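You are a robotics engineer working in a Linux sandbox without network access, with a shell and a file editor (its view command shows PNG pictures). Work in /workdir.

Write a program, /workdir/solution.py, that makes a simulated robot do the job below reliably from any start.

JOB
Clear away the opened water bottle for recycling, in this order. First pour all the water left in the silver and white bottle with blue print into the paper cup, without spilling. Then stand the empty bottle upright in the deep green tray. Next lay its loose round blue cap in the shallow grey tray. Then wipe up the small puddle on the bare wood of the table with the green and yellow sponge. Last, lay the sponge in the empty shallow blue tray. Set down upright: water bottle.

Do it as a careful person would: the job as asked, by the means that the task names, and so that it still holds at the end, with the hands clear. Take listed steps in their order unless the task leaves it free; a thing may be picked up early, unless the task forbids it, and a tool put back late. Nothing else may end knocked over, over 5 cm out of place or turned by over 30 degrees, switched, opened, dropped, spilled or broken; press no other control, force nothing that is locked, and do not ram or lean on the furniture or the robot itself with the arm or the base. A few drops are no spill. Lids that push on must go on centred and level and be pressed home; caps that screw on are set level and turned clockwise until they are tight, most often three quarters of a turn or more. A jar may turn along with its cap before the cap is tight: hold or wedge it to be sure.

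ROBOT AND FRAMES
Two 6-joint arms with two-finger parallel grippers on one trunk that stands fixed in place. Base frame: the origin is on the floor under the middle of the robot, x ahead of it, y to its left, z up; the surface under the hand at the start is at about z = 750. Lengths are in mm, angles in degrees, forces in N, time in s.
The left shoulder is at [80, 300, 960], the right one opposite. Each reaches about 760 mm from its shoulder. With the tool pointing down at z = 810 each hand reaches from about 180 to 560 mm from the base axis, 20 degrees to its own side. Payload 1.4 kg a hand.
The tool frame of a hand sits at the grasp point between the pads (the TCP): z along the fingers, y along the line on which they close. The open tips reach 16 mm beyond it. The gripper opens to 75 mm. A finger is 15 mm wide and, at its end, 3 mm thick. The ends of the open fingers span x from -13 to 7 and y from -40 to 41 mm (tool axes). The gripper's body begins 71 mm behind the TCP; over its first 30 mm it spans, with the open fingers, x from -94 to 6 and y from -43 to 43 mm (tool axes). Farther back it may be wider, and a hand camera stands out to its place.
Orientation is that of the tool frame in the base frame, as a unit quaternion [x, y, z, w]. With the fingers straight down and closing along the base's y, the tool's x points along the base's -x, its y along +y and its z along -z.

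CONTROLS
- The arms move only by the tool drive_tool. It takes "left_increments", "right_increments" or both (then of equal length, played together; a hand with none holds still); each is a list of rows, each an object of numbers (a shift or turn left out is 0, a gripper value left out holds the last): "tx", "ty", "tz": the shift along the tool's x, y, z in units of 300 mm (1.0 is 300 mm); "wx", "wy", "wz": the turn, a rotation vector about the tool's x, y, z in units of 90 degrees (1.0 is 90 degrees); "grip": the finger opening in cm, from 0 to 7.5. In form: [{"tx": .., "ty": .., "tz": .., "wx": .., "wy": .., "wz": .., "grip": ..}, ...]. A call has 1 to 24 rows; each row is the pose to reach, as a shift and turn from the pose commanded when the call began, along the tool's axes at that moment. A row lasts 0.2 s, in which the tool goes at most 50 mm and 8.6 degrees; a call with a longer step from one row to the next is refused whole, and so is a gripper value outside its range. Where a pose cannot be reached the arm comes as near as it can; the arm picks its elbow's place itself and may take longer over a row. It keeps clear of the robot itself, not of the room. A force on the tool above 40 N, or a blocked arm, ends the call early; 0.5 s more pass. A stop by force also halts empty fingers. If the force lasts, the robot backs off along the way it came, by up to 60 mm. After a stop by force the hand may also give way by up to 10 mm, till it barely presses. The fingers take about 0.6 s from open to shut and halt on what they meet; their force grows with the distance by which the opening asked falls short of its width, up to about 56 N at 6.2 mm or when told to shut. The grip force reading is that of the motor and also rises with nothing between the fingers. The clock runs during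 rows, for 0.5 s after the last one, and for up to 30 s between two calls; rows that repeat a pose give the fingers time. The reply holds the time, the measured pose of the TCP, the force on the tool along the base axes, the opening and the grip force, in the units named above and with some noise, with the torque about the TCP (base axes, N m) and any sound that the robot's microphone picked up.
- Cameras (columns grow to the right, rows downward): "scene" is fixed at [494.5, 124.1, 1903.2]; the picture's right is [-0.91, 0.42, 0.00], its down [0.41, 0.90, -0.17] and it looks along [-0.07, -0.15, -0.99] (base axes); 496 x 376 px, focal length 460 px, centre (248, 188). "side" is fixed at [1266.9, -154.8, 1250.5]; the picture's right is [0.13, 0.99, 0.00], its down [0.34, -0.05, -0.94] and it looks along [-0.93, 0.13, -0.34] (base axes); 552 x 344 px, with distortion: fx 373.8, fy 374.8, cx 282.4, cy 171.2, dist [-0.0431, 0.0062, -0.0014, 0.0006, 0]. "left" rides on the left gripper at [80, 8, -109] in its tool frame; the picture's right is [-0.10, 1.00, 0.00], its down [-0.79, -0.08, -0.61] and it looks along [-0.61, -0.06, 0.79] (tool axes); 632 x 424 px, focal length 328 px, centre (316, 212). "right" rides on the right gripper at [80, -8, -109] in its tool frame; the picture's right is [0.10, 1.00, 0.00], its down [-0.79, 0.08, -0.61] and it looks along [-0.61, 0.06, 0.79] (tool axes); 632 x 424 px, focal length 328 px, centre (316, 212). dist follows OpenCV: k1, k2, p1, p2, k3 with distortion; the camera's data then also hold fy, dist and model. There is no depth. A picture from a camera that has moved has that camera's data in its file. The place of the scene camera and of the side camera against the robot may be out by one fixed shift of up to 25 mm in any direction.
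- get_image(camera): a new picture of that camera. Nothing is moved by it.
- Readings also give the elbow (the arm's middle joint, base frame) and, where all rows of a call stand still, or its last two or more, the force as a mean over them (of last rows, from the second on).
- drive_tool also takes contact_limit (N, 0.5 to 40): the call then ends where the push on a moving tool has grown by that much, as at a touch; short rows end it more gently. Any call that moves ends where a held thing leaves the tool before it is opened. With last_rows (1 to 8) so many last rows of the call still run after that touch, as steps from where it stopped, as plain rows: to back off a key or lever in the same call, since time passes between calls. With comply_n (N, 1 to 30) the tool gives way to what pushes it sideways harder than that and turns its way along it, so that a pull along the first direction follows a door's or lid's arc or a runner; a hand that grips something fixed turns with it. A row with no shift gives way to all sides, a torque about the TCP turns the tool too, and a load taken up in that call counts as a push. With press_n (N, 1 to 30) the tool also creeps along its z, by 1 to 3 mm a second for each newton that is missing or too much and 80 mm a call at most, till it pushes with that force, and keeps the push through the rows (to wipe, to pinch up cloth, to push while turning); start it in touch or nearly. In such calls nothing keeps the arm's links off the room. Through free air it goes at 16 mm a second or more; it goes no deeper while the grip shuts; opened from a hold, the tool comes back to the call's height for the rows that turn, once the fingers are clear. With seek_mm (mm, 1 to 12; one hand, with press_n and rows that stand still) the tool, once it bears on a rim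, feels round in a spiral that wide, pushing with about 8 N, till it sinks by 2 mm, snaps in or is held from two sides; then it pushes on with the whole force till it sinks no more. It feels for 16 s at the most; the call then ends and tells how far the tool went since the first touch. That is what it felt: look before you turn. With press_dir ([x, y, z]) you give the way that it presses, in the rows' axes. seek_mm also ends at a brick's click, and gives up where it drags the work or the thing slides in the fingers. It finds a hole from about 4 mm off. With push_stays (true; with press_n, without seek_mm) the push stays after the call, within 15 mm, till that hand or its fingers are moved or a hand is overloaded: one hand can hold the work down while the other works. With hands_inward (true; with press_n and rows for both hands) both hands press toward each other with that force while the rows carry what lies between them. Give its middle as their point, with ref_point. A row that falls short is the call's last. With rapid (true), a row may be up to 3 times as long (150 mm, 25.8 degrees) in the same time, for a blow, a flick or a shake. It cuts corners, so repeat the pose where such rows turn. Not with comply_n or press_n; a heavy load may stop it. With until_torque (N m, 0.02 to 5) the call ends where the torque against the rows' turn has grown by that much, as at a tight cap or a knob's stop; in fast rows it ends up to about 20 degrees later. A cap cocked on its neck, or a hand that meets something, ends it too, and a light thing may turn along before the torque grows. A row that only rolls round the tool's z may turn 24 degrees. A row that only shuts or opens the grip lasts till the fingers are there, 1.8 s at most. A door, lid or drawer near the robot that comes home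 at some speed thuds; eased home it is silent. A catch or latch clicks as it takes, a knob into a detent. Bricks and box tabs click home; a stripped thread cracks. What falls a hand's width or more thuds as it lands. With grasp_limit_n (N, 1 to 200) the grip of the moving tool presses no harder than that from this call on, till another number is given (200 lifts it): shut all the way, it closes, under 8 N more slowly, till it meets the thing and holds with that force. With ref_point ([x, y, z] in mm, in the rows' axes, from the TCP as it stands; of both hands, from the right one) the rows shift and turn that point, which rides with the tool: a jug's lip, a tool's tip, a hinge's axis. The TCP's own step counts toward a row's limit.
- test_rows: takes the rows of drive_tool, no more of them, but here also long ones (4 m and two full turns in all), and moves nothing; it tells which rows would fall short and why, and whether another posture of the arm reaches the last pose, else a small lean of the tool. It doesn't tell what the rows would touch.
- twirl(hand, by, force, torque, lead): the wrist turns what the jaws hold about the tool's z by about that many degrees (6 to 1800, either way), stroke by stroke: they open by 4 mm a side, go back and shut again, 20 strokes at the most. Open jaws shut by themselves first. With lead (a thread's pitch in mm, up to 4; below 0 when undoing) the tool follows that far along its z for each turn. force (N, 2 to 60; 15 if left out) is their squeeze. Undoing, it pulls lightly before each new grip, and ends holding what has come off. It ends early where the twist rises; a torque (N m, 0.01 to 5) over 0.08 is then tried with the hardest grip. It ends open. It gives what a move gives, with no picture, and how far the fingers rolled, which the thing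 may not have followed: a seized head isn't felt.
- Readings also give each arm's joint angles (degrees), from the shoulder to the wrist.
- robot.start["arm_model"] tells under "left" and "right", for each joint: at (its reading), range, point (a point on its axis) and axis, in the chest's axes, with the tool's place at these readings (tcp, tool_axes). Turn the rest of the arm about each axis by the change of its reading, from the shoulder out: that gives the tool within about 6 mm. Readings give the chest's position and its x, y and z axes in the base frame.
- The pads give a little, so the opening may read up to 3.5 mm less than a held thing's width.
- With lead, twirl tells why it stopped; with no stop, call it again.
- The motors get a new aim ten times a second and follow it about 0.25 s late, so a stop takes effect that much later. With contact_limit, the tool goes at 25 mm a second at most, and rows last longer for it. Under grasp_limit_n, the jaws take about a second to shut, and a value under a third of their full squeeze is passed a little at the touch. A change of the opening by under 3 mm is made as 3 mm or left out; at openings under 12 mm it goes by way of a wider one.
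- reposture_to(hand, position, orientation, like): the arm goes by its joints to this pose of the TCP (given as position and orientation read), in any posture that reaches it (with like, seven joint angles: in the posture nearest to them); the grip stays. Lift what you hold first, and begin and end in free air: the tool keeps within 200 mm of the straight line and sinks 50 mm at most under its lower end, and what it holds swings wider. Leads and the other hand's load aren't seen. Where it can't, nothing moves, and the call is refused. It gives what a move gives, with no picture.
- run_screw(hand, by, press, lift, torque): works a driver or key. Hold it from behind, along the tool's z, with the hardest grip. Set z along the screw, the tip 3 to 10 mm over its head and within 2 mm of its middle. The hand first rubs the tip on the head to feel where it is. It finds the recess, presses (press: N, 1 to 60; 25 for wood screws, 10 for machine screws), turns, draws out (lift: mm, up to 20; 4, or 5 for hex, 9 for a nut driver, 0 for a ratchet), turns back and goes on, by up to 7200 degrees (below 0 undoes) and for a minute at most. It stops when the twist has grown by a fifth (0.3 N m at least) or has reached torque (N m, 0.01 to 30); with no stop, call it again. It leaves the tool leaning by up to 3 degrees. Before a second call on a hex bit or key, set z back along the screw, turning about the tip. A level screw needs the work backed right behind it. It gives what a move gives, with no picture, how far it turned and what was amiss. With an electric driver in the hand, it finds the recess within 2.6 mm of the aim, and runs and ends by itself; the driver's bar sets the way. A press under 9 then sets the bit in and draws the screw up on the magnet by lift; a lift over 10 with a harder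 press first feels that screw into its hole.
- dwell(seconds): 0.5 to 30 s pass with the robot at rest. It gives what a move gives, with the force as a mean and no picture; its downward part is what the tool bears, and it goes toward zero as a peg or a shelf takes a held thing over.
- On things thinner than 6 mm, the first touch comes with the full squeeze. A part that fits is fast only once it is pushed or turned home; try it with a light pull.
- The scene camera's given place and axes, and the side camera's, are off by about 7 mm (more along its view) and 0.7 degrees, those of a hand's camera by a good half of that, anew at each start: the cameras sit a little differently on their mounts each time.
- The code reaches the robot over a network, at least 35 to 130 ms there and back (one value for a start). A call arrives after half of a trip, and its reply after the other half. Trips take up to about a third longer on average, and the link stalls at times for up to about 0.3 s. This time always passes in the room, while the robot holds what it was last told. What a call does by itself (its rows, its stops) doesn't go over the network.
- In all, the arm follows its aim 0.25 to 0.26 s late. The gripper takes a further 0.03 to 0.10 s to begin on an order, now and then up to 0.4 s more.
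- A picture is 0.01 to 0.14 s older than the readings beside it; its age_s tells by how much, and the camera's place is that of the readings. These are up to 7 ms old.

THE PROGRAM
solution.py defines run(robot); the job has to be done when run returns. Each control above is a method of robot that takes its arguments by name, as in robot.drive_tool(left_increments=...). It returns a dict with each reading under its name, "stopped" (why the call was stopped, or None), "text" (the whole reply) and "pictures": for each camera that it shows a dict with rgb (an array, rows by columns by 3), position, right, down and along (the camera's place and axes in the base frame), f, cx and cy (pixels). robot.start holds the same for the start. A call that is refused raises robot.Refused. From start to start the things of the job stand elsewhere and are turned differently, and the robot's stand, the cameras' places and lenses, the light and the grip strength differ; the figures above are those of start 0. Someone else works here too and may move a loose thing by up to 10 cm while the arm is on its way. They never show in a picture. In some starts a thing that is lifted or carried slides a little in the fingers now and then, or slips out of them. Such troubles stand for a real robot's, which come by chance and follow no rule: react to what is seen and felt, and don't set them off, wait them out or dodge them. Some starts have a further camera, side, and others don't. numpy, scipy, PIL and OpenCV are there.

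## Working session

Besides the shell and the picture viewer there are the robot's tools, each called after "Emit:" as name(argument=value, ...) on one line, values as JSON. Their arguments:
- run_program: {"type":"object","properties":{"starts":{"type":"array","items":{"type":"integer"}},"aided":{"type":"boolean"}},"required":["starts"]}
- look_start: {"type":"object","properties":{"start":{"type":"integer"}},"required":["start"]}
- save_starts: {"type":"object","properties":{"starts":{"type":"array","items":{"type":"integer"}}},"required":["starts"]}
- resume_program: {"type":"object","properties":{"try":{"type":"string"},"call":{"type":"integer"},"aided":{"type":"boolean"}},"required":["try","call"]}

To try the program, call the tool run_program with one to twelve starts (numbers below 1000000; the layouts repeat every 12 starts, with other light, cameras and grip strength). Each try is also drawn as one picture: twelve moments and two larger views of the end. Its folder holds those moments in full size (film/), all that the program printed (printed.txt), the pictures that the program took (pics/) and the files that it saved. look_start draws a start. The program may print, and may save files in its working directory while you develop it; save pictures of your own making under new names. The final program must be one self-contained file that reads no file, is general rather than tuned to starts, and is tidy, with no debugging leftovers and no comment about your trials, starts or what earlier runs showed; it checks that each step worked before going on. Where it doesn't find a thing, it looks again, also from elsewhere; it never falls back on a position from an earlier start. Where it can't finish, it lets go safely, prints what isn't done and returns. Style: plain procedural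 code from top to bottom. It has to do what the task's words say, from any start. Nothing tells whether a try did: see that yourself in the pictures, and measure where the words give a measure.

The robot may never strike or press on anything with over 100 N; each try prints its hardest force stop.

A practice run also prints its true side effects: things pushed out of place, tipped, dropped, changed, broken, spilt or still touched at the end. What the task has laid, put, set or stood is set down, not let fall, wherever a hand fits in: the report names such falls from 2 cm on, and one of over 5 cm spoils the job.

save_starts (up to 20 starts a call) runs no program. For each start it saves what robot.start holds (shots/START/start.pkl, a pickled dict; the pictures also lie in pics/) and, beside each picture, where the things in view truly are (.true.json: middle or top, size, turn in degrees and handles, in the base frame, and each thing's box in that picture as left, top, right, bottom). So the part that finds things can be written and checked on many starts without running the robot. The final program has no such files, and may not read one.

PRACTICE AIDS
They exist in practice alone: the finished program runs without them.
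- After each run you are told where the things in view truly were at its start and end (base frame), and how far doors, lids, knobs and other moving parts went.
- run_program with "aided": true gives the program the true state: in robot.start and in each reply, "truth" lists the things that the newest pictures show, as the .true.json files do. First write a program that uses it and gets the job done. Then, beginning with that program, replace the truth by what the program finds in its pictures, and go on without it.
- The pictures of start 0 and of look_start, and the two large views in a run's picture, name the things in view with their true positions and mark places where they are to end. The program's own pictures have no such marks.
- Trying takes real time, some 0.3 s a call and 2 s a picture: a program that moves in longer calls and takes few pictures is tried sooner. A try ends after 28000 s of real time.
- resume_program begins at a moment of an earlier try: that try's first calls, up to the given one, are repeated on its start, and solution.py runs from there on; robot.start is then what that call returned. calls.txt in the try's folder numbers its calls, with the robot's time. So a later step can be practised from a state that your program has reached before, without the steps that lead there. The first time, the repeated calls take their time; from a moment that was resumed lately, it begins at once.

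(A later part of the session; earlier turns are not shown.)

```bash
        check_hold(hand, stopped)
        if stopped and 'contact_limit' in options:
            return
        if stopped:
            raise RuntimeError(f'the {hand} arm was stopped: {stopped}')


def slide(hand, goal, step=12.0, **options):
    drive(hand, line(pose(hand), goal, step, step / 3), **options)


def settle(hand, goal, within=1.5):
    for _ in range(4):
        position, axes = pose(hand)
        if (np.linalg.norm(goal[0] - position) < within
                and np.linalg.norm(turn_between(axes, goal[1])) < within):
            return
        slide(hand, goal)


def travel(hand, goal):
    """Go to a pose by the lowest way that keeps clear of everything."""
    start = pose(hand)
    step, swing = {None: (42, 7.5), 'bottle': (20, 4)}.get(S['held'][hand], (30, 6))
    ends = free_room(hand, [start, goal])
    best, best_spare = None, -12.0
    for rise, pull in ((None, 0), (0, 0), (40, 0), (40, 0.5), (90, 0), (90, 0.5), (150, 0), (150, 0.5), (220, 0.4)):
        stops = [start, goal]
        if rise is not None:
            top = max(start[0][2], goal[0][2]) + rise
            stops[1:1] = [(p + (top - p[2]) * (UP - pull * spin(UP * bearing(hand, p))[:, 0]), r)
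                          for p, r in (start, goal) if top - p[2] > 5]
        if joint_room(hand, stops[1:]) < -2:
            continue
        path = [way for a, b in zip(stops, stops[1:]) for way in arc(hand, a, b, step, swing)]
        points = np.array([p for p, _ in path])
        wanted = np.min([gap + 0.25 * np.linalg.norm(points - end[0], axis=1)
                         for gap, end in zip(ends, (start, goal))], axis=0)
        spare = (free_room(hand, path) - np.minimum(wanted, 35)).min()
        if spare > best_spare:
            best, best_spare = path, spare
        if spare > -3:
            break
    if best is None:
        raise RuntimeError(f'no clear way for the {hand} hand')
    drive(hand, best)


def grip(hand, width, force=200):
    send(hand, [{'grip': width / 10}] * 2, grasp_limit_n=force)


def let_go(hand, width=OPEN):
    name, S['held'][hand] = S['held'][hand], None
    if name:
        (position, axes), (offset, turn) = pose(hand), S['hold'][hand]
        own = axes @ turn.T
        yaw = np.degrees(np.arctan2(own[1, 0], own[0, 0])) if symmetry(name) else 0.0
        S['places'][name] = np.r_[(position - own @ offset)[:2], yaw]
    grip(hand, width)


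def check_hold(hand, stopped):
    name = S['held'][hand]
    gone = 'left the' in (stopped or '') or 'slip' in (stopped or '')
    if name and (gone or opening(hand) < S['grip width'][hand] - 12):
        let_go(hand)
        raise RuntimeError(f'the {name} slipped out of the fingers')


def park(hand):
    side = SIDE[hand]
    travel(hand, as_true(hand, shoulder(hand) + [110, 190 * side, 60], facing(60 * side, 75)))

E
cat > dev/p2_vision.py <<'E'

# ---------------------------------------------------------------- seeing

def project(view, points):
    local = (points - view['at']) @ view['axes']
    return local[..., :2] / np.maximum(local[..., 2:], 1) * view['f'] + view['centre']


def sample(image, pixels):
    flat = pixels.reshape(-1, pixels.shape[-2], 2).astype(np.float32)
    values = cv2.remap(image, flat[..., 0], flat[..., 1], cv2.INTER_LINEAR)
    return values.reshape(pixels.shape[:-1] + image.shape[2:])


def in_sight(view, points):
    return sample(view['clear'], project(view, points)) > 0.99


def without(view, points, radius):
    """The view with the convex hull of these balls blotted out."""
    depth = (points - view['at']) @ view['axes'][:, 2]
    ahead = depth > radius + 12
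    if not ahead.any():
        return view
    size = (radius * view['f'] / np.maximum(depth, 1) + 2)[ahead, None, None]
    ring = project(view, points[ahead])[:, None] + size * shell([(0, 1, 1, 1)])[::3, :2]
    clear = view['clear'].copy()
    cv2.fillConvexPoly(clear, cv2.convexHull(np.clip(ring, -9000, 9000).reshape(-1, 2).astype(np.int32)), 0)
    return {**view, 'clear': clear}


def camera_axes(picture):
    return Rotation.from_matrix(np.array([picture[k] for k in ('right', 'down', 'along')]).T).as_matrix()


def snap(camera):
    """A new picture with the readings that go with it."""
    return camera, S['robot'].get_image(camera=camera)['pictures'][camera], S['readings']


def make_view(shot):
    """A picture with its camera's pose, the robot blotted out and the wood's colour as unit."""
    camera, picture, readings = shot
    latest, S['readings'] = S['readings'], readings
    if camera == 'scene':
        at, axes, pivot = picture['position'], camera_axes(picture), picture['position']
    else:
        (at, axes), pivot = chain(pose(camera), S['mount'][camera]), pose(camera)[0]
    view = {'camera': camera, 'at': at, 'axes': axes, 'pivot': pivot, 'f': picture['f'],
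            'centre': np.array([picture['cx'], picture['cy']]) - 0.5,
            'clear': np.pad(np.ones(np.array(picture['rgb'].shape[:2]) - 4, np.float32), 2)}
    for hand in SIDE:
        margin = 1.5 if hand == camera else 14
        for part in hand_parts(hand):
            view = without(view, carry(pose(hand), part[:, :3]), part[:, 3] + margin)
        for part in arm_parts(hand, pose(hand)) if hand != camera else []:
            view = without(view, part[:, :3], part[:, 3] + margin)
    S['readings'] = latest

    rgb = cv2.GaussianBlur(picture['rgb'].astype(np.float32), (0, 0), 0.7)
    table = grid(np.arange(340, 590, 5), np.arange(-550, 550, 5), 0)
    seen = sample(rgb, project(view, table))[in_sight(view, table)]
    if len(seen) > 300:
        level = seen.min(axis=1)
        S['wood'][camera] = np.median(seen[level >= 0.8 * np.percentile(level, 85)], axis=0)
    view['image'] = image = (rgb / S['wood'].get(camera, 200)).astype(np.float32)
    darkest = image.min(axis=2)
    view['down'], view['across'] = np.gradient(np.dstack([image, np.clip(darkest, 0.4, 1.05), darkest]), axis=(0, 1))
    return view


def find_mount(hand, shots):
    """Where the camera sits on the hand: the shift that lays the fingers' outline on theirs."""
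    _, picture, readings = shots[-1]
    position = np.array(readings[hand + '_position'])
    tool = Rotation.from_quat(readings[hand + '_orientation']).as_matrix()
    view = {'at': (picture['position'] - position) @ tool, 'axes': tool.T @ camera_axes(picture),
            'f': picture['f'], 'centre': np.array([picture['cx'], picture['cy']]) - 0.5}
    corners = np.array([FINGER_OUTLINE, FINGER_OUTLINE[::-1] * [1, -1, 1]])
    points = np.linspace(corners[:, :-1], corners[:, 1:], 6)[1:-1]
    edge = np.diff(project(view, corners), axis=1)
    normals = np.broadcast_to(edge[..., ::-1] * [-1, 1] / np.linalg.norm(edge, axis=2, keepdims=True),
                              points.shape[:-1] + (2,)).reshape(-1, 2)
    grey = np.sqrt(np.mean([shot[1]['rgb'].mean(axis=2) for shot in shots], axis=0)).astype(np.float32)
    for step, count, blur in ((1.2, 14, 2.5), (0.3, 8, 1.0)):
        slope = np.dstack(np.gradient(cv2.GaussianBlur(grey, (0, 0), blur))[::-1])
        shifts = step * np.mgrid[(slice(-count, count + 1),) * 3].reshape(3, -1).T
        outward = (sample(slope, project(view, points.reshape(-1, 3) - shifts[:, None])) * normals).sum(axis=2)
        view['at'] = view['at'] + shifts[np.tanh(outward * blur).sum(axis=1).argmax()]
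    S['mount'][hand] = view['at'], view['axes']


def likeness(pixels, name):
    light = pixels.mean(axis=-1) + 0.01
    tints = np.stack([light, (pixels[..., 2] - pixels[..., 0]) / light,
                      1.5 * (pixels[..., 1] + 0.01 - light) / light], axis=-1)
    mean, spread = COLOUR[name]
    return 1 / (1 + (((tints - mean) / spread) ** 4).sum(axis=-1))


def candidates(view, name, area):
    """The likeliest places of a thing, from its cuts matched on the picture laid flat at their heights."""
    cuts = CUTS[name]
    half = int((max(np.hypot(a - r, b - r) + r for _, a, b, r in cuts) + 12) / CELL)
    xs, ys = [np.arange(low - half * CELL, high + half * CELL, CELL) for low, high in area]
    layers = []
    for height, *_ in cuts:
        plane = grid(xs, ys, height)
        flat = sample(view['image'], project(view, plane))
        gx, gy = np.gradient(cv2.GaussianBlur(flat, (0, 0), 1.0), axis=(0, 1))
        power = (gx * gx + gy * gy).sum(axis=2) + 0.001
        layer = np.dstack([(gx * gx - gy * gy).sum(axis=2) / power, 2 * (gx * gy).sum(axis=2) / power,
                           likeness(flat, 'label' if name == 'bottle' and height < 150 else name)])
        clear = cv2.erode(in_sight(view, plane).astype(np.float32), np.ones((3, 3)))
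        layers.append((layer * clear[..., None]).astype(np.float32))
    x, y = np.mgrid[-half:half + 1, -half:half + 1] * CELL
    yaws, scores = np.arange(0, symmetry(name) or 1, 10.0), []
    for yaw in np.radians(yaws):
        score = 0
        for layer, cut in zip(layers, cuts):
            d = rim_distance(np.cos(yaw) * x + np.sin(yaw) * y, np.cos(yaw) * y - np.sin(yaw) * x, *cut[1:])
            nx, ny = np.gradient(d / CELL)
            band, inner, outer = [k / k.sum() for k in (np.exp(-(d / 2.5) ** 2), d < -2, abs(d - 7) < 4)]
            top = cut is cuts[-1]
            band *= 0.4 * top + 0.6 / len(cuts)
            tint = {'bottle': inner * (0.25 if top else 0.07),
                    'cup': inner * 0.4 * top}.get(name, (0.5 * inner - 0.3 * outer) * top)
            kernel = np.dstack([band * (nx * nx - ny * ny), band * 2 * nx * ny, tint])
            score = score + cv2.matchTemplate(layer, kernel.astype(np.float32), cv2.TM_CCORR)
        scores.append(score)
    turn, score, found = np.argmax(scores, axis=0), np.max(scores, axis=0), []
    for _ in range(4):
        i, j = np.unravel_index(score.argmax(), score.shape)
        found.append(np.array([xs[i + half], ys[j + half], yaws[turn[i, j]]]))
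        score[max(i - 12, 0):i + 13, max(j - 12, 0):j + 13] = -1
    return found


def distance_to(view, name, place):
    return np.linalg.norm(frame_at(place, 0, CUTS[name][-1][0])[0] - view['at'])


def outlines(view, places):
    """The things' outlines in the picture: (name, points in sight, normals, kind of edge, share in sight)."""
    found = []
    for name in sorted(places, key=lambda n: distance_to(view, n, places[n])):
        cuts, frame = CUTS[name], frame_at(places[name])
        parts = {'bottle': [(cuts[-1:], 'hole'), (cuts[:-1], 'pale')],
                 'cup': [(cuts[-1:], 'pale'), (cuts, 'pale')]}.get(name, [(cuts, 'dark')])
        if name == 'bottle' and view['at'][2] < TABLE + cuts[-1][0] + 30:
            parts = [(cuts[-2:], 'pale'), parts[1]]
        for part, kind in parts:
            points = carry(frame, shell(part))
            points = points[(points - view['at']) @ view['axes'][:, 2] > 25]
            if len(points) < 20:
                continue
            pixels = project(view, points)
            hull = cv2.convexHull(pixels.astype(np.float32), returnPoints=False)[:, 0]
            hull = np.r_[hull, hull[0]]
            sides = np.diff(pixels[hull], axis=0)
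            run = np.r_[0, np.cumsum(np.linalg.norm(sides, axis=1) + 1e-6)]
            marks = np.linspace(0, run[-1], int(np.clip(run[-1] / 3, 24, 150)), endpoint=False)
            normals = (sides[:, ::-1] * [1, -1] / np.diff(run)[:, None])[np.searchsorted(run, marks, 'right') - 1]
            points = np.stack([np.interp(marks, run, points[hull, k]) for k in range(3)], axis=1)
            seen = in_sight(view, points)
            if seen.sum() > 5:
                found.append((name, points[seen], normals[seen], kind, seen.mean()))
        view = without(view, carry(frame, shell(cuts)), 0.5)
    return found


def slopes(view, points, normals, offsets):
    """The picture's slope across and along an outline, at these pixel offsets from it."""
    pixels = project(view, points)[:, None] + np.array(offsets)[:, None] * normals[:, None]
    gx, gy = sample(view['across'], pixels), sample(view['down'], pixels)
    nx, ny = normals[:, 0, None, None], normals[:, 1, None, None]
    return gx * nx + gy * ny, gy * nx - gx * ny


def refine(view, places, reaches):
    """Fit the things' places and the camera's height and tilt to the edges in the picture."""
    names = list(places)
    start = np.concatenate([np.zeros(3)] + [places[name] for name in names])
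    doubt = S['doubt'][view['camera']]
    weight_of_start = np.r_[5 * doubt, doubt, doubt, np.full(3 * len(names), 15.0)] ** -2.0

    def state(x):
        tilt = spin([x[1], x[2], 0])
        moved = {'at': view['pivot'] + tilt @ (view['at'] - view['pivot']) + x[0] * UP,
                 'axes': tilt @ view['axes'], 'pivot': view['pivot'] + x[0] * UP}
        return {**view, **moved}, dict(zip(names, x[3:].reshape(-1, 3)))

    x = start
    for reach in reaches:
        now, where = state(x)
        rows = []
        for name, points, normals, kind, _ in outlines(now, where):
            span = max(reach * view['f'] / np.linalg.norm(points.mean(axis=0) - now['at']), reach / 2 + 1)
            offsets = np.linspace(-span, span, 41)
            across, along = slopes(now, points, normals, offsets)
            if kind == 'pale':
                gain = (np.linalg.norm(across[..., :3], axis=2) - np.linalg.norm(along[..., :3], axis=2)) / 1.7
            else:
                gain = (across - abs(along))[..., 3 if kind == 'dark' else 4]
            gain = np.sqrt(np.maximum(gain, 0))
            pick = np.argmax(gain * np.exp(-0.7 * (offsets / span) ** 2), axis=1)
            trust = np.minimum(gain[np.arange(len(pick)), pick] / 0.17, 1) ** 2 * min(0.3, 15 / len(pick))
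            i, degree = 3 + 3 * names.index(name), np.radians(np.eye(3))
            moves = {0: -UP, 1: np.cross(points - now['pivot'], degree[0]),
                     2: np.cross(points - now['pivot'], degree[1]), i: np.eye(3)[0], i + 1: np.eye(3)[1]}
            if symmetry(name):
                moves[i + 2] = np.cross(degree[2], points - frame_at(where[name])[0])
            effect, pixels = np.zeros((len(pick), len(x))), project(now, points)
            for j, move in moves.items():
                effect[:, j] = ((project(now, points + 0.01 * move) - pixels) * normals).sum(axis=1) / 0.01
            rows.append((effect, offsets[pick], trust, np.full(len(pick), span)))
        if not rows:
            break
        effect, gap, trust, span = map(np.concatenate, zip(*rows))
        step = np.zeros(len(x))
        for soft in (1, 0.6, 0.4, 0.3, 0.3):
            weight = trust / (1 + ((gap - effect @ step) / (soft * span)) ** 2) ** 2
            step = np.linalg.solve(effect.T @ (effect * weight[:, None]) + np.diag(weight_of_start),
                                   effect.T @ (weight * gap) + weight_of_start * (start - x))
        x = x + step
    return *state(x), x[:3]


def evidence(view, name, place):
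    """How well edges and colour bear a thing out at a place, and the share of it in sight."""
    parts = outlines(view, {name: place})
    if not parts:
        return 0.0, 0.0
    support, counts = [], []
    for _, points, normals, kind, share in parts:
        across, along = slopes(view, points, normals, [-0.7, 0, 0.7])
        outward = across[..., 4].sum(axis=1) > 0 if kind == 'hole' else True
        across, along = [(g[..., :3] ** 2).mean(axis=(1, 2)) for g in (across, along)]
        support.append(np.mean(outward * (across - 2 * along) / (across + 2 * along + 1e-4)))
        counts.append(share)
    height, length, width, _ = CUTS[name][-1]
    top = carry(frame_at(place), np.vstack([shell([(height, length * k, width * k, width * k * (length == width))])
                                            for k in (0.3, 0.55, 0.75)]))
    seen = in_sight(view, top) & (view['at'][2] > TABLE + height + 30)
    colour = likeness(sample(view['image'], project(view, top))[seen], name).mean() if seen.sum() > 8 else 0.6
    return np.average(support, weights=counts) * min(colour / 0.6, 1), max(counts[-1], np.mean(counts))


def spot(view, name, area):
    """The place of a thing in a view, or None. It is sought in the area if it isn't where it was."""
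    last = S['places'].get(name)
    best, best_score = None, 0.0
    for search in (False, True):
        starts = (candidates(view, name, area) if area else []) if search else [] if last is None else [last]
        for start in starts:
            now, where, _ = refine(view, {name: start}, (10, 5, 2.5, 2))
            quality, share = evidence(now, name, where[name])
            score = quality * share ** 0.25
            if quality > (0.5 if search else 0.42) and share > 0.18 and score > best_score:
                best, best_score = (now, where[name]), score
        if best_score > 0.58:
            break
    return best


def study(view, wanted=(), everywhere=False):
    """Bring the places of the things in a view, and its hand's error, up to date; returns their names."""
    camera, known = view['camera'], lying()
    names = [name for name in CUTS if name not in S['held'].values() and (name in known or name in wanted)]
    names.sort(key=lambda n: distance_to(view, n, known[n]) if n in known else -CUTS[n][-1][0])
    found, rest = {}, view
    for name in names:
        area = WORK_AREA
        if name in known and not (everywhere and name in wanted):
            place, height = known[name], CUTS[name][-1][0]
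            share = in_sight(rest, carry(frame_at(place), shell(CUTS[name][-1:]))).mean()
            steep = apart(place, view['at']) < 2.2 * (view['at'][2] - TABLE - height / 2)
            if name not in wanted and (share < 0.5 or not steep):
                rest = without(rest, carry(frame_at(place), shell(CUTS[name])), 3)
                continue
            area = [(v - 140, v + 140) for v in place[:2]] if steep else None
        hit = spot(rest, name, area)
        if hit:
            found[name] = hit[1]
            rest = {**rest, 'clear': without({**hit[0], 'clear': rest['clear']},
                                             carry(frame_at(hit[1]), shell(CUTS[name])), 0.5)['clear']}
    if not found:
        return []

    now, found, (rise, *tilt) = refine(view, found, (10, 5, 2.5, 2))
    offset = np.zeros(2)
    if camera != 'scene':
        limit = 25 if S['doubt'][camera] < 2 else 60
        gaps = [(known[n] - found[n])[:2] for n in found if n in known and apart(known[n], found[n]) < limit]
        if gaps:
            offset = np.median(gaps, axis=0) * (1 if len(gaps) > 1 or limit > 25 else 0.5)
        S['shift'][camera] = S['shift'][camera] + [*offset, rise]
        S['tilt'][camera] = S['tilt'][camera] + np.r_[tilt, 0] @ spin(UP * bearing(camera, view['pivot']))
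        S['doubt'][camera] = 1.0
    view.update(at=now['at'] + [*offset, 0], axes=now['axes'])
    for name, place in found.items():
        place = place + [*offset, 0]
        if name in known and symmetry(name):
            place[2] -= symmetry(name) * round((place[2] - known[name][2]) / symmetry(name))
        if camera == 'scene' or name in wanted or apart(place, known[name]) > 18:
            S['places'][name] = place
    return list(found)


def look(camera, *wanted, everywhere=False):
    return study(make_view(snap(camera)), wanted, everywhere)


def wet_edges(view, area):
    """Cells of the table, the slope of sharp faint edges on them, and which of them are bare wood."""
    for name, place in lying().items():
        view = without(view, carry(frame_at(place), shell(CUTS[name])), 5)
    cells = grid(*[np.arange(low, high, CELL) for low, high in area], 0)
    flat = sample(view['image'], project(view, cells))
    bare = cv2.erode((in_sight(view, cells) & (flat.min(axis=2) > 0.55)).astype(np.float32), np.ones((5, 5)))
    red = np.log(np.clip(flat[..., 0], 0.1, 1.08))
    sharp, soft = [cv2.GaussianBlur(red * bare, (0, 0), blur) / (cv2.GaussianBlur(bare, (0, 0), blur) + 1e-4)
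                   for blur in (0.9, 3.5)]
    bare = cv2.erode(bare, np.ones((3, 3)))
    return cells[..., :2], (np.dstack(np.gradient(sharp - soft)) * bare[..., None]).astype(np.float32), bare > 0


def wet_points(view, centre):
    """Points on the rim of any water round the centre, and the share of that ground in sight."""
    cells, slope, bare = wet_edges(view, [(v - 70, v + 70) for v in centre])
    away = np.linalg.norm(cells - centre, axis=2)
    rim = (np.linalg.norm(slope, axis=2) > 0.012) & (away < 52)
    _, labels, stats, _ = cv2.connectedComponentsWithStats(rim.astype(np.uint8))
    return cells[rim & (stats[labels, cv2.CC_STAT_AREA] >= 12)], bare[away < 38].mean()


def spot_puddle(view):
    """The rim of the patch of bare wood that is darker than all round it, or None."""
    cells, slope, _ = wet_edges(view, WORK_AREA)
    slope = slope / np.maximum(np.linalg.norm(slope, axis=2, keepdims=True), 0.015)
    x, y = np.mgrid[-22:23, -22:23] * CELL
    radius = np.hypot(x, y) + 1e-6
    ring = np.dstack([x, y]) / radius[..., None] ** 2 * (abs(radius - 30) < 13)[..., None] * CELL / (2 * np.pi)
    score = cv2.matchTemplate(np.maximum(np.linalg.norm(slope, axis=2, keepdims=True) - 0.5, 0) * 2 * slope,
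                              ring.astype(np.float32), cv2.TM_CCORR)
    score = cv2.GaussianBlur(score, (0, 0), 2)
    i, j = np.unravel_index(score.argmax(), score.shape)
    S['dbg puddle'] = score, cells[22:-22, 22:-22]
    points, _ = wet_points(view, cells[i + 22, j + 22])
    return points if score[i, j] > 0.6 and len(points) > 40 else None

E
cat > dev/tvis.py <<'E'
import pickle, time, sys, gt
from mont import log, mont, Image
exec(open('/workdir/dev/p1_geometry.py').read()+open('/workdir/dev/p2_vision.py').read())
np.set_printoptions(linewidth=220,suppress=True,precision=1)
G=pickle.load(open('/tmp/gt.pkl','rb'))
TN={'bottle':'water can','cup':'paper cup','cap':'water can cap','sponge':'sponge','green tray':'green dice tray','grey tray':'grey plate tray','blue tray':'blue card tray'}
def tplace(T,n):
    t=T[TN[n]]; return np.array([*t['centre'][:2],0 if not symmetry(n) else gt.syaw(t) if n=='sponge' else t['yaw']+90 if n=='blue tray' else t['yaw']])
def reset(r):
    S.clear(); S.update({'readings':r,'chest':np.array([0,0,960.]),'places':{},'wood':{},'mount':{},'hold':{},'held':dict(left=None,right=None),'shift':{h:np.zeros(3) for h in SIDE},'tilt':{h:np.zeros(3) for h in SIDE},'doubt':dict(scene=.01,left=2.5,right=2.5)})
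if __name__=='__main__':
  for s in map(int,sys.argv[1:]):
    L=log(f'005_start{s}'); T=L[-1][4]; reset(L[0][3]); sh=lambda i:(L[i][1],L[i][2],L[i][3]); t0=time.time()
    idx=lambda tag,cam:[i for i,l in enumerate(L) if l[:2]==(tag,cam)]
    out=[]
    for h in SIDE:
        find_mount(h,[sh(idx(t,h)[0]) for t in('start','park','wide')]); mc,mR=gt.mount(s,h)
        out.append(-S['mount'][h][0]@S['mount'][h][1]+mc@mR)
    v=make_view(sh(idx('parked','scene')[0])); f=study(v,list(CUTS))
    e=np.array([S['places'][n][:2]-tplace(T,n)[:2] for n in f]); m=np.median(e,0); pd=spot_puddle(v); sc,ce=S['dbg puddle']
    print(s,'mount',*out,'missing',set(CUTS)-set(f),'scene shift',m,'res',np.linalg.norm(e-m,axis=1),'puddle',None if pd is None else (len(pd),pd.mean(0)-m,np.ptp(pd,axis=0)),round(sc.max(),2),round(sc[np.linalg.norm(ce-pd.mean(0),axis=2)>70].max(),2) if pd is not None else '',round(time.time()-t0))
    line=[]
    for tag,cam,want in (('wide','left',None),('l1','left','bottle'),('l2','left','bottle'),('l3','left','bottle'),('wide','right',None),('watch','right','cup'),('watch','scene',None),('c0','right','cap'),('c1','right','cap'),('g0','right','grey tray'),('g1','right','grey tray'),('s0','right','sponge'),('s1','right','sponge'),('b0','right','blue tray'),('b1','right','blue tray')):
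        if not idx(tag,cam): continue
        i=idx(tag,cam)[0]; v=make_view(sh(i)); old={k:p.copy() for k,p in S['places'].items()}; f=study(v,[want] if want else [])
        jump=[(n,round(apart(old[n],S['places'][n]))) for n in old if apart(old[n],S['places'][n])>15]
        txt=f'{tag}:{len(f)}'
        if want and want not in f: txt+=' MISS'
        elif want and (s,i) in G:
            g=G[s,i]; z=CUTS[want][-1][0]/2; a=(frame_at(S['places'][want],0,z)[0]-v['at'])@v['axes']; b=(frame_at(tplace(T,want),0,z)[0]-g['c'])@g['R']; d=(a-b)@b/np.linalg.norm(b)
            txt+=f'({np.sqrt(((a-b)**2).sum()-d*d):.1f},{d:.0f})'
        if jump: txt+=f' JUMP{jump}'
        line.append(txt)
    print('   ',*line,'| shift',*[S['shift'][h]-[*m,0] for h in SIDE],'tilt',*[S['tilt'][h][:2] for h in SIDE],round(time.time()-t0))
E
(./py dev/tvis.py 12 13 14 15 16 17 > /tmp/a.txt 2>&1 &) ; ./py dev/tvis.py 18 19 20 21 22 23; sleep 5; cat /tmp/a.txt
```

```text
18 mount [ 0.1 -0.8  0.8] [-0.  -0.6  0.5] missing set() scene shift [-6.6 -5.7] res [1.3 1.7 2.  1.  1.3 3.2 3.5] puddle (345, array([ 548.6, -173.7]), array([76., 86.])) 1.77 0.88 5
    wide:2 JUMP[('green tray', 21), ('cap', 21)] l1:4(1.1,-2) JUMP[('blue tray', 49)] l2:2(0.9,-2) l3:0 MISS wide:4 JUMP[('blue tray', 37)] watch:5(3.3,-10) JUMP[('green tray', 47)] watch:7 JUMP[('green tray', 26), ('cap', 21)] c0:2(0.6,-8) c1:1(0.7,-8) g0:1(3.5,1) g1:1(1.4,-4) s0:3(14.7,3) JUMP[('sponge', 22)] s1:2(1.7,-6) b0:4(1.1,-11) b1:3(1.3,-7) | shift [ 4.4  5.7 -9.6] [ 0.5 15.8  3.2] tilt [2.8 1.7] [-0.3 -0.7] 8
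19 mount [-0.6 -0.6  1.5] [ 1.  -0.6  0.7] missing set() scene shift [ 17.3 -25. ] res [1.1 3.8 2.2 3.4 1.6 0.6 0.5] puddle (202, array([ 498. , -125.9]), array([72., 84.])) 1.52 0.84 5
    wide:3 l1:6(0.4,-1) l2:4(1.0,-3) l3:0 MISS wide:5 watch:4(2.2,2) watch:7 c0:4(0.4,-4) c1:2(0.2,-5) g0:2(3.7,-9) g1:1(1.6,1) s0:3(1.9,-3) s1:2(2.8,-13) b0:2(1.0,-6) b1:2(1.2,-5) | shift [  3.7   3.1 -10.2] [ 2.6  1.7 -4.9] tilt [1.4 3.3] [0.8 2.9] 9
20 mount [ 0.2 -0.2  0.2] [-0.1 -0.7  0.5] missing {'bottle'} scene shift [ 5.4 -4.1] res [2.7 2.3 2.8 1.1 0.9 0.3] puddle (173, array([545.7, -82.4]), array([72., 68.])) 1.39 0.8 5
    wide:3 JUMP[('grey tray', 18)] l1:4(2.6,-2) l2:2(0.2,-1) l3:0 MISS wide:5 watch:5(1.1,-1) watch:7 JUMP[('grey tray', 18)] c0:3(0.3,-8) c1:1(0.1,-2) g0:2(8.3,0) g1:1(1.0,-4) s0:4(9.0,-1) s1:3(1.2,-7) b0:1(0.9,-12) b1:1(1.3,-14) | shift [ 1.1 -5.7 11.1] [ 1.   3.5 -0.6] tilt [-0.4 -3.1] [ 0.5 -0.1] 8
21 mount [ 0.  -0.7  0.4] [ 0.1 -0.3  0.3] missing set() scene shift [-28.    7.2] res [3.6 3.3 0.  6.7 0.7 6.3 7.3] puddle (342, array([ 501.4, -125.4]), array([72., 82.])) 1.88 0.91 4
    wide:3 JUMP[('green tray', 26)] l1:4(1.3,-2) l2:2(2.0,-4) l3:0 MISS wide:5 watch:5(0.4,-11) watch:5 JUMP[('green tray', 26)] c0:3(0.8,-0) c1:1(0.2,-6) g0:1(8.3,1) g1:1(0.1,-1) s0:3(9.0,0) s1:3(5.2,-10) b0:2(2.1,-3) b1:1(0.4,-11) | shift [15.1  2.2 -9.5] [1.  6.5 1.3] tilt [-1.2  3.4] [ 3.  -1.2] 8
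22 mount [-0.2 -0.5  0.9] [ 0.7 -0.8  0.9] missing set() scene shift [-32.4   1.9] res [3.3 0.  3.9 4.  1.  0.8 2.6] puddle (397, array([546.7, -76.2]), array([76., 96.])) 1.76 0.94 4
    wide:3 l1:4(1.2,-1) l2:2(0.5,-0) l3:0 MISS wide:5 JUMP[('cup', 26)] watch:4(14.2,2) JUMP[('cup', 21)] watch:7 c0:4(0.5,-4) c1:1(0.7,-5) g0:1(1.0,-9) g1:1(0.9,-4) s0:4(14.4,-13) JUMP[('sponge', 17)] s1:3(2.1,-15) b0:3(1.7,-11) b1:3(1.4,-9) | shift [-0.4  2.4 -6. ] [-1.6  4.2 -2.8] tilt [-0.7  1.1] [-1.8  2.3] 9
23 mount [ 0.1 -0.1  0.2] [ 0.4 -0.6  0.5] missing set() scene shift [ -7.  -19.9] res [ 6.4  1.5  7.3 11.9  2.4  5.3  7.9] puddle (275, array([502.3, -76.4]), array([70., 86.])) 1.61 0.83 4
    wide:3 l1:2(1.8,-2) l2:2(0.6,1) l3:0 MISS wide:5 watch:3(0.6,-6) JUMP[('grey tray', 21)] watch:7 JUMP[('grey tray', 21)] c0:2(0.5,-6) c1:1(1.4,-6) g0:1(8.1,1) g1:1(2.1,-7) s0:2(1.3,6) s1:2(0.4,-5) b0:3(0.9,-9) b1:1(1.0,-7) | shift [ 3.3  3.9 -3.4] [11.4 -8.3  2. ] tilt [ 1.8 -0.2] [1.1 0.3] 7
12 mount [ 0.5 -0.5  0.4] [ 0.4 -0.7  0.5] missing set() scene shift [-3.8 -3.6] res [2.4 1.5 6.7 2.5 0.  0.3 1.6] puddle (291, array([ 549.8, -173.6]), array([74., 86.])) 1.83 1.15 5
    wide:3 JUMP[('cup', 34), ('green tray', 25)] l1:4(3.8,3) JUMP[('cup', 45), ('green tray', 23)] l2:1(0.7,-3) l3:0 MISS wide:5 watch:4(0.5,2) watch:7 c0:3(1.6,-3) c1:1(0.5,-7) g0:1(0.3,-6) g1:1(1.5,-4) s0:4(2.5,-6) JUMP[('grey tray', 21)] s1:3(2.5,-14) b0:3(1.7,-13) b1:2(0.9,-8) | shift [ 6.5 -6.2  8.8] [ 8.8  4.  -5.2] tilt [-0.3 -2. ] [-2.5 -0.4] 8
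13 mount [-0.2 -0.8  0.8] [-0.2 -0.6  0.4] missing set() scene shift [-17.6  14.7] res [0.9 1.  5.5 3.1 0.9 1.1 1.7] puddle (278, array([549.5, -76. ]), array([74., 84.])) 1.64 0.66 5
    wide:4 l1:7(1.5,-5) l2:3(1.1,-3) l3:0 MISS wide:5 JUMP[('cup', 27)] watch:5(0.6,-5) JUMP[('cup', 20)] watch:7 c0:3(0.3,-4) c1:2(0.6,-4) g0:1(0.5,-8) g1:1(0.1,-2) s0:4(1.5,11) s1:2(2.4,-11) b0:2(0.9,-7) b1:2(0.9,-5) | shift [-2.3  1.7 -7.7] [  5.7 -10.3  -1. ] tilt [-0.2  1.7] [-1.3  0.9] 8
14 mount [-0.1 -0.3  0.2] [-2.9 -1.8 13.3] missing set() scene shift [9.3 1.6] res [ 4.8  4.2  6.2 10.5  2.7  3.   5.3] puddle (493, array([ 502.5, -131.2]), array([76., 96.])) 1.8 1.6 5
    wide:3 JUMP[('cup', 22), ('green tray', 19)] l1:4(1.6,2) l2:2(0.5,1) l3:0 MISS wide:5 JUMP[('cup', 26)] watch:5(0.6,2) watch:6 c0:3(3.7,6) JUMP[('grey tray', 18)] c1:2(0.8,-3) g0:1(1.0,1) JUMP[('grey tray', 28)] g1:1(5.6,12) s0:3(12.0,-11) s1:3(1.6,-14) JUMP[('grey tray', 22)] b0:2(1.3,-7) JUMP[('grey tray', 25)] b1:1(1.3,-4) | shift [ -7.1   2.9 -12.9] [ 1.1 -3.1 -2.9] tilt [-0.4  3.2] [2.  0.3] 8
15 mount [-0.5 -0.7  0.6] [ 0.1 -0.8  0.4] missing set() scene shift [11.6  1. ] res [0.6 5.9 6.1 3.8 0.  3.4 3.5] puddle (385, array([ 554.1, -179.3]), array([76., 86.])) 1.8 1.17 4
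    wide:3 l1:6(0.6,-1) l2:1(9.2,22) JUMP[('bottle', 27)] l3:0 MISS wide:5 JUMP[('bottle', 30)] watch:7(2.9,-7) watch:5 c0:4(3.6,6) c1:2(1.5,-7) g0:1(3.2,-19) g1:1(1.3,-6) s0:3(0.8,-0) s1:2(0.3,-3) b0:4(1.4,-10) b1:2(1.5,-10) | shift [ 9.9  5.7 -3.8] [11.1 -1.1 -3.4] tilt [-0.2  1.9] [-0.9 -0.9] 8
16 mount [ 0.2 -0.5  0.4] [ 0.  -0.6  0.6] missing set() scene shift [ 0.8 -0.1] res [2.6 1.9 3.1 3.7 1.3 0.2 0.8] puddle (313, array([548.7, -70.7]), array([74., 86.])) 1.77 0.94 4
    wide:4 JUMP[('sponge', 19)] l1:5(1.0,-3) l2:2(0.3,-1) l3:0 MISS wide:5 JUMP[('sponge', 30)] watch:4(0.2,4) watch:7 c0:3(1.5,1) c1:2(0.3,-4) g0:1(0.3,-7) g1:1(0.9,-3) s0:1(0.2,-2) s1:1(0.4,-5) b0:2(1.5,-4) b1:2(1.2,-2) | shift [-6.4 -3.9  7.9] [ 0.3 -6.1 -1.1] tilt [ 1.6 -2. ] [0.7 0.7] 7
17 mount [-0.1 -0.7  0.6] [ 0.4 -0.6  0.4] missing set() scene shift [4.3 9.1] res [2.4 1.9 5.8 4.3 0.2 2.3 3.2] puddle (254, array([ 550.5, -133.4]), array([76., 72.])) 1.84 0.94 4
    wide:4 l1:5(0.2,-1) l2:2(9.2,22) l3:0 MISS wide:3 watch:6(10.0,-19) JUMP[('green tray', 67), ('blue tray', 22)] watch:6 JUMP[('green tray', 67), ('blue tray', 22)] c0:3(0.9,-4) JUMP[('grey tray', 21)] c1:1(0.4,-9) g0:2(8.8,-1) g1:1(0.1,-1) s0:3(4.5,14) s1:3(1.0,-3) b1:1(1.1,-13) | shift [-5.2  8.7  2.1] [ 6.5 -7.1  3.2] tilt [1.3 0.6] [-0.2 -3.9] 8
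```

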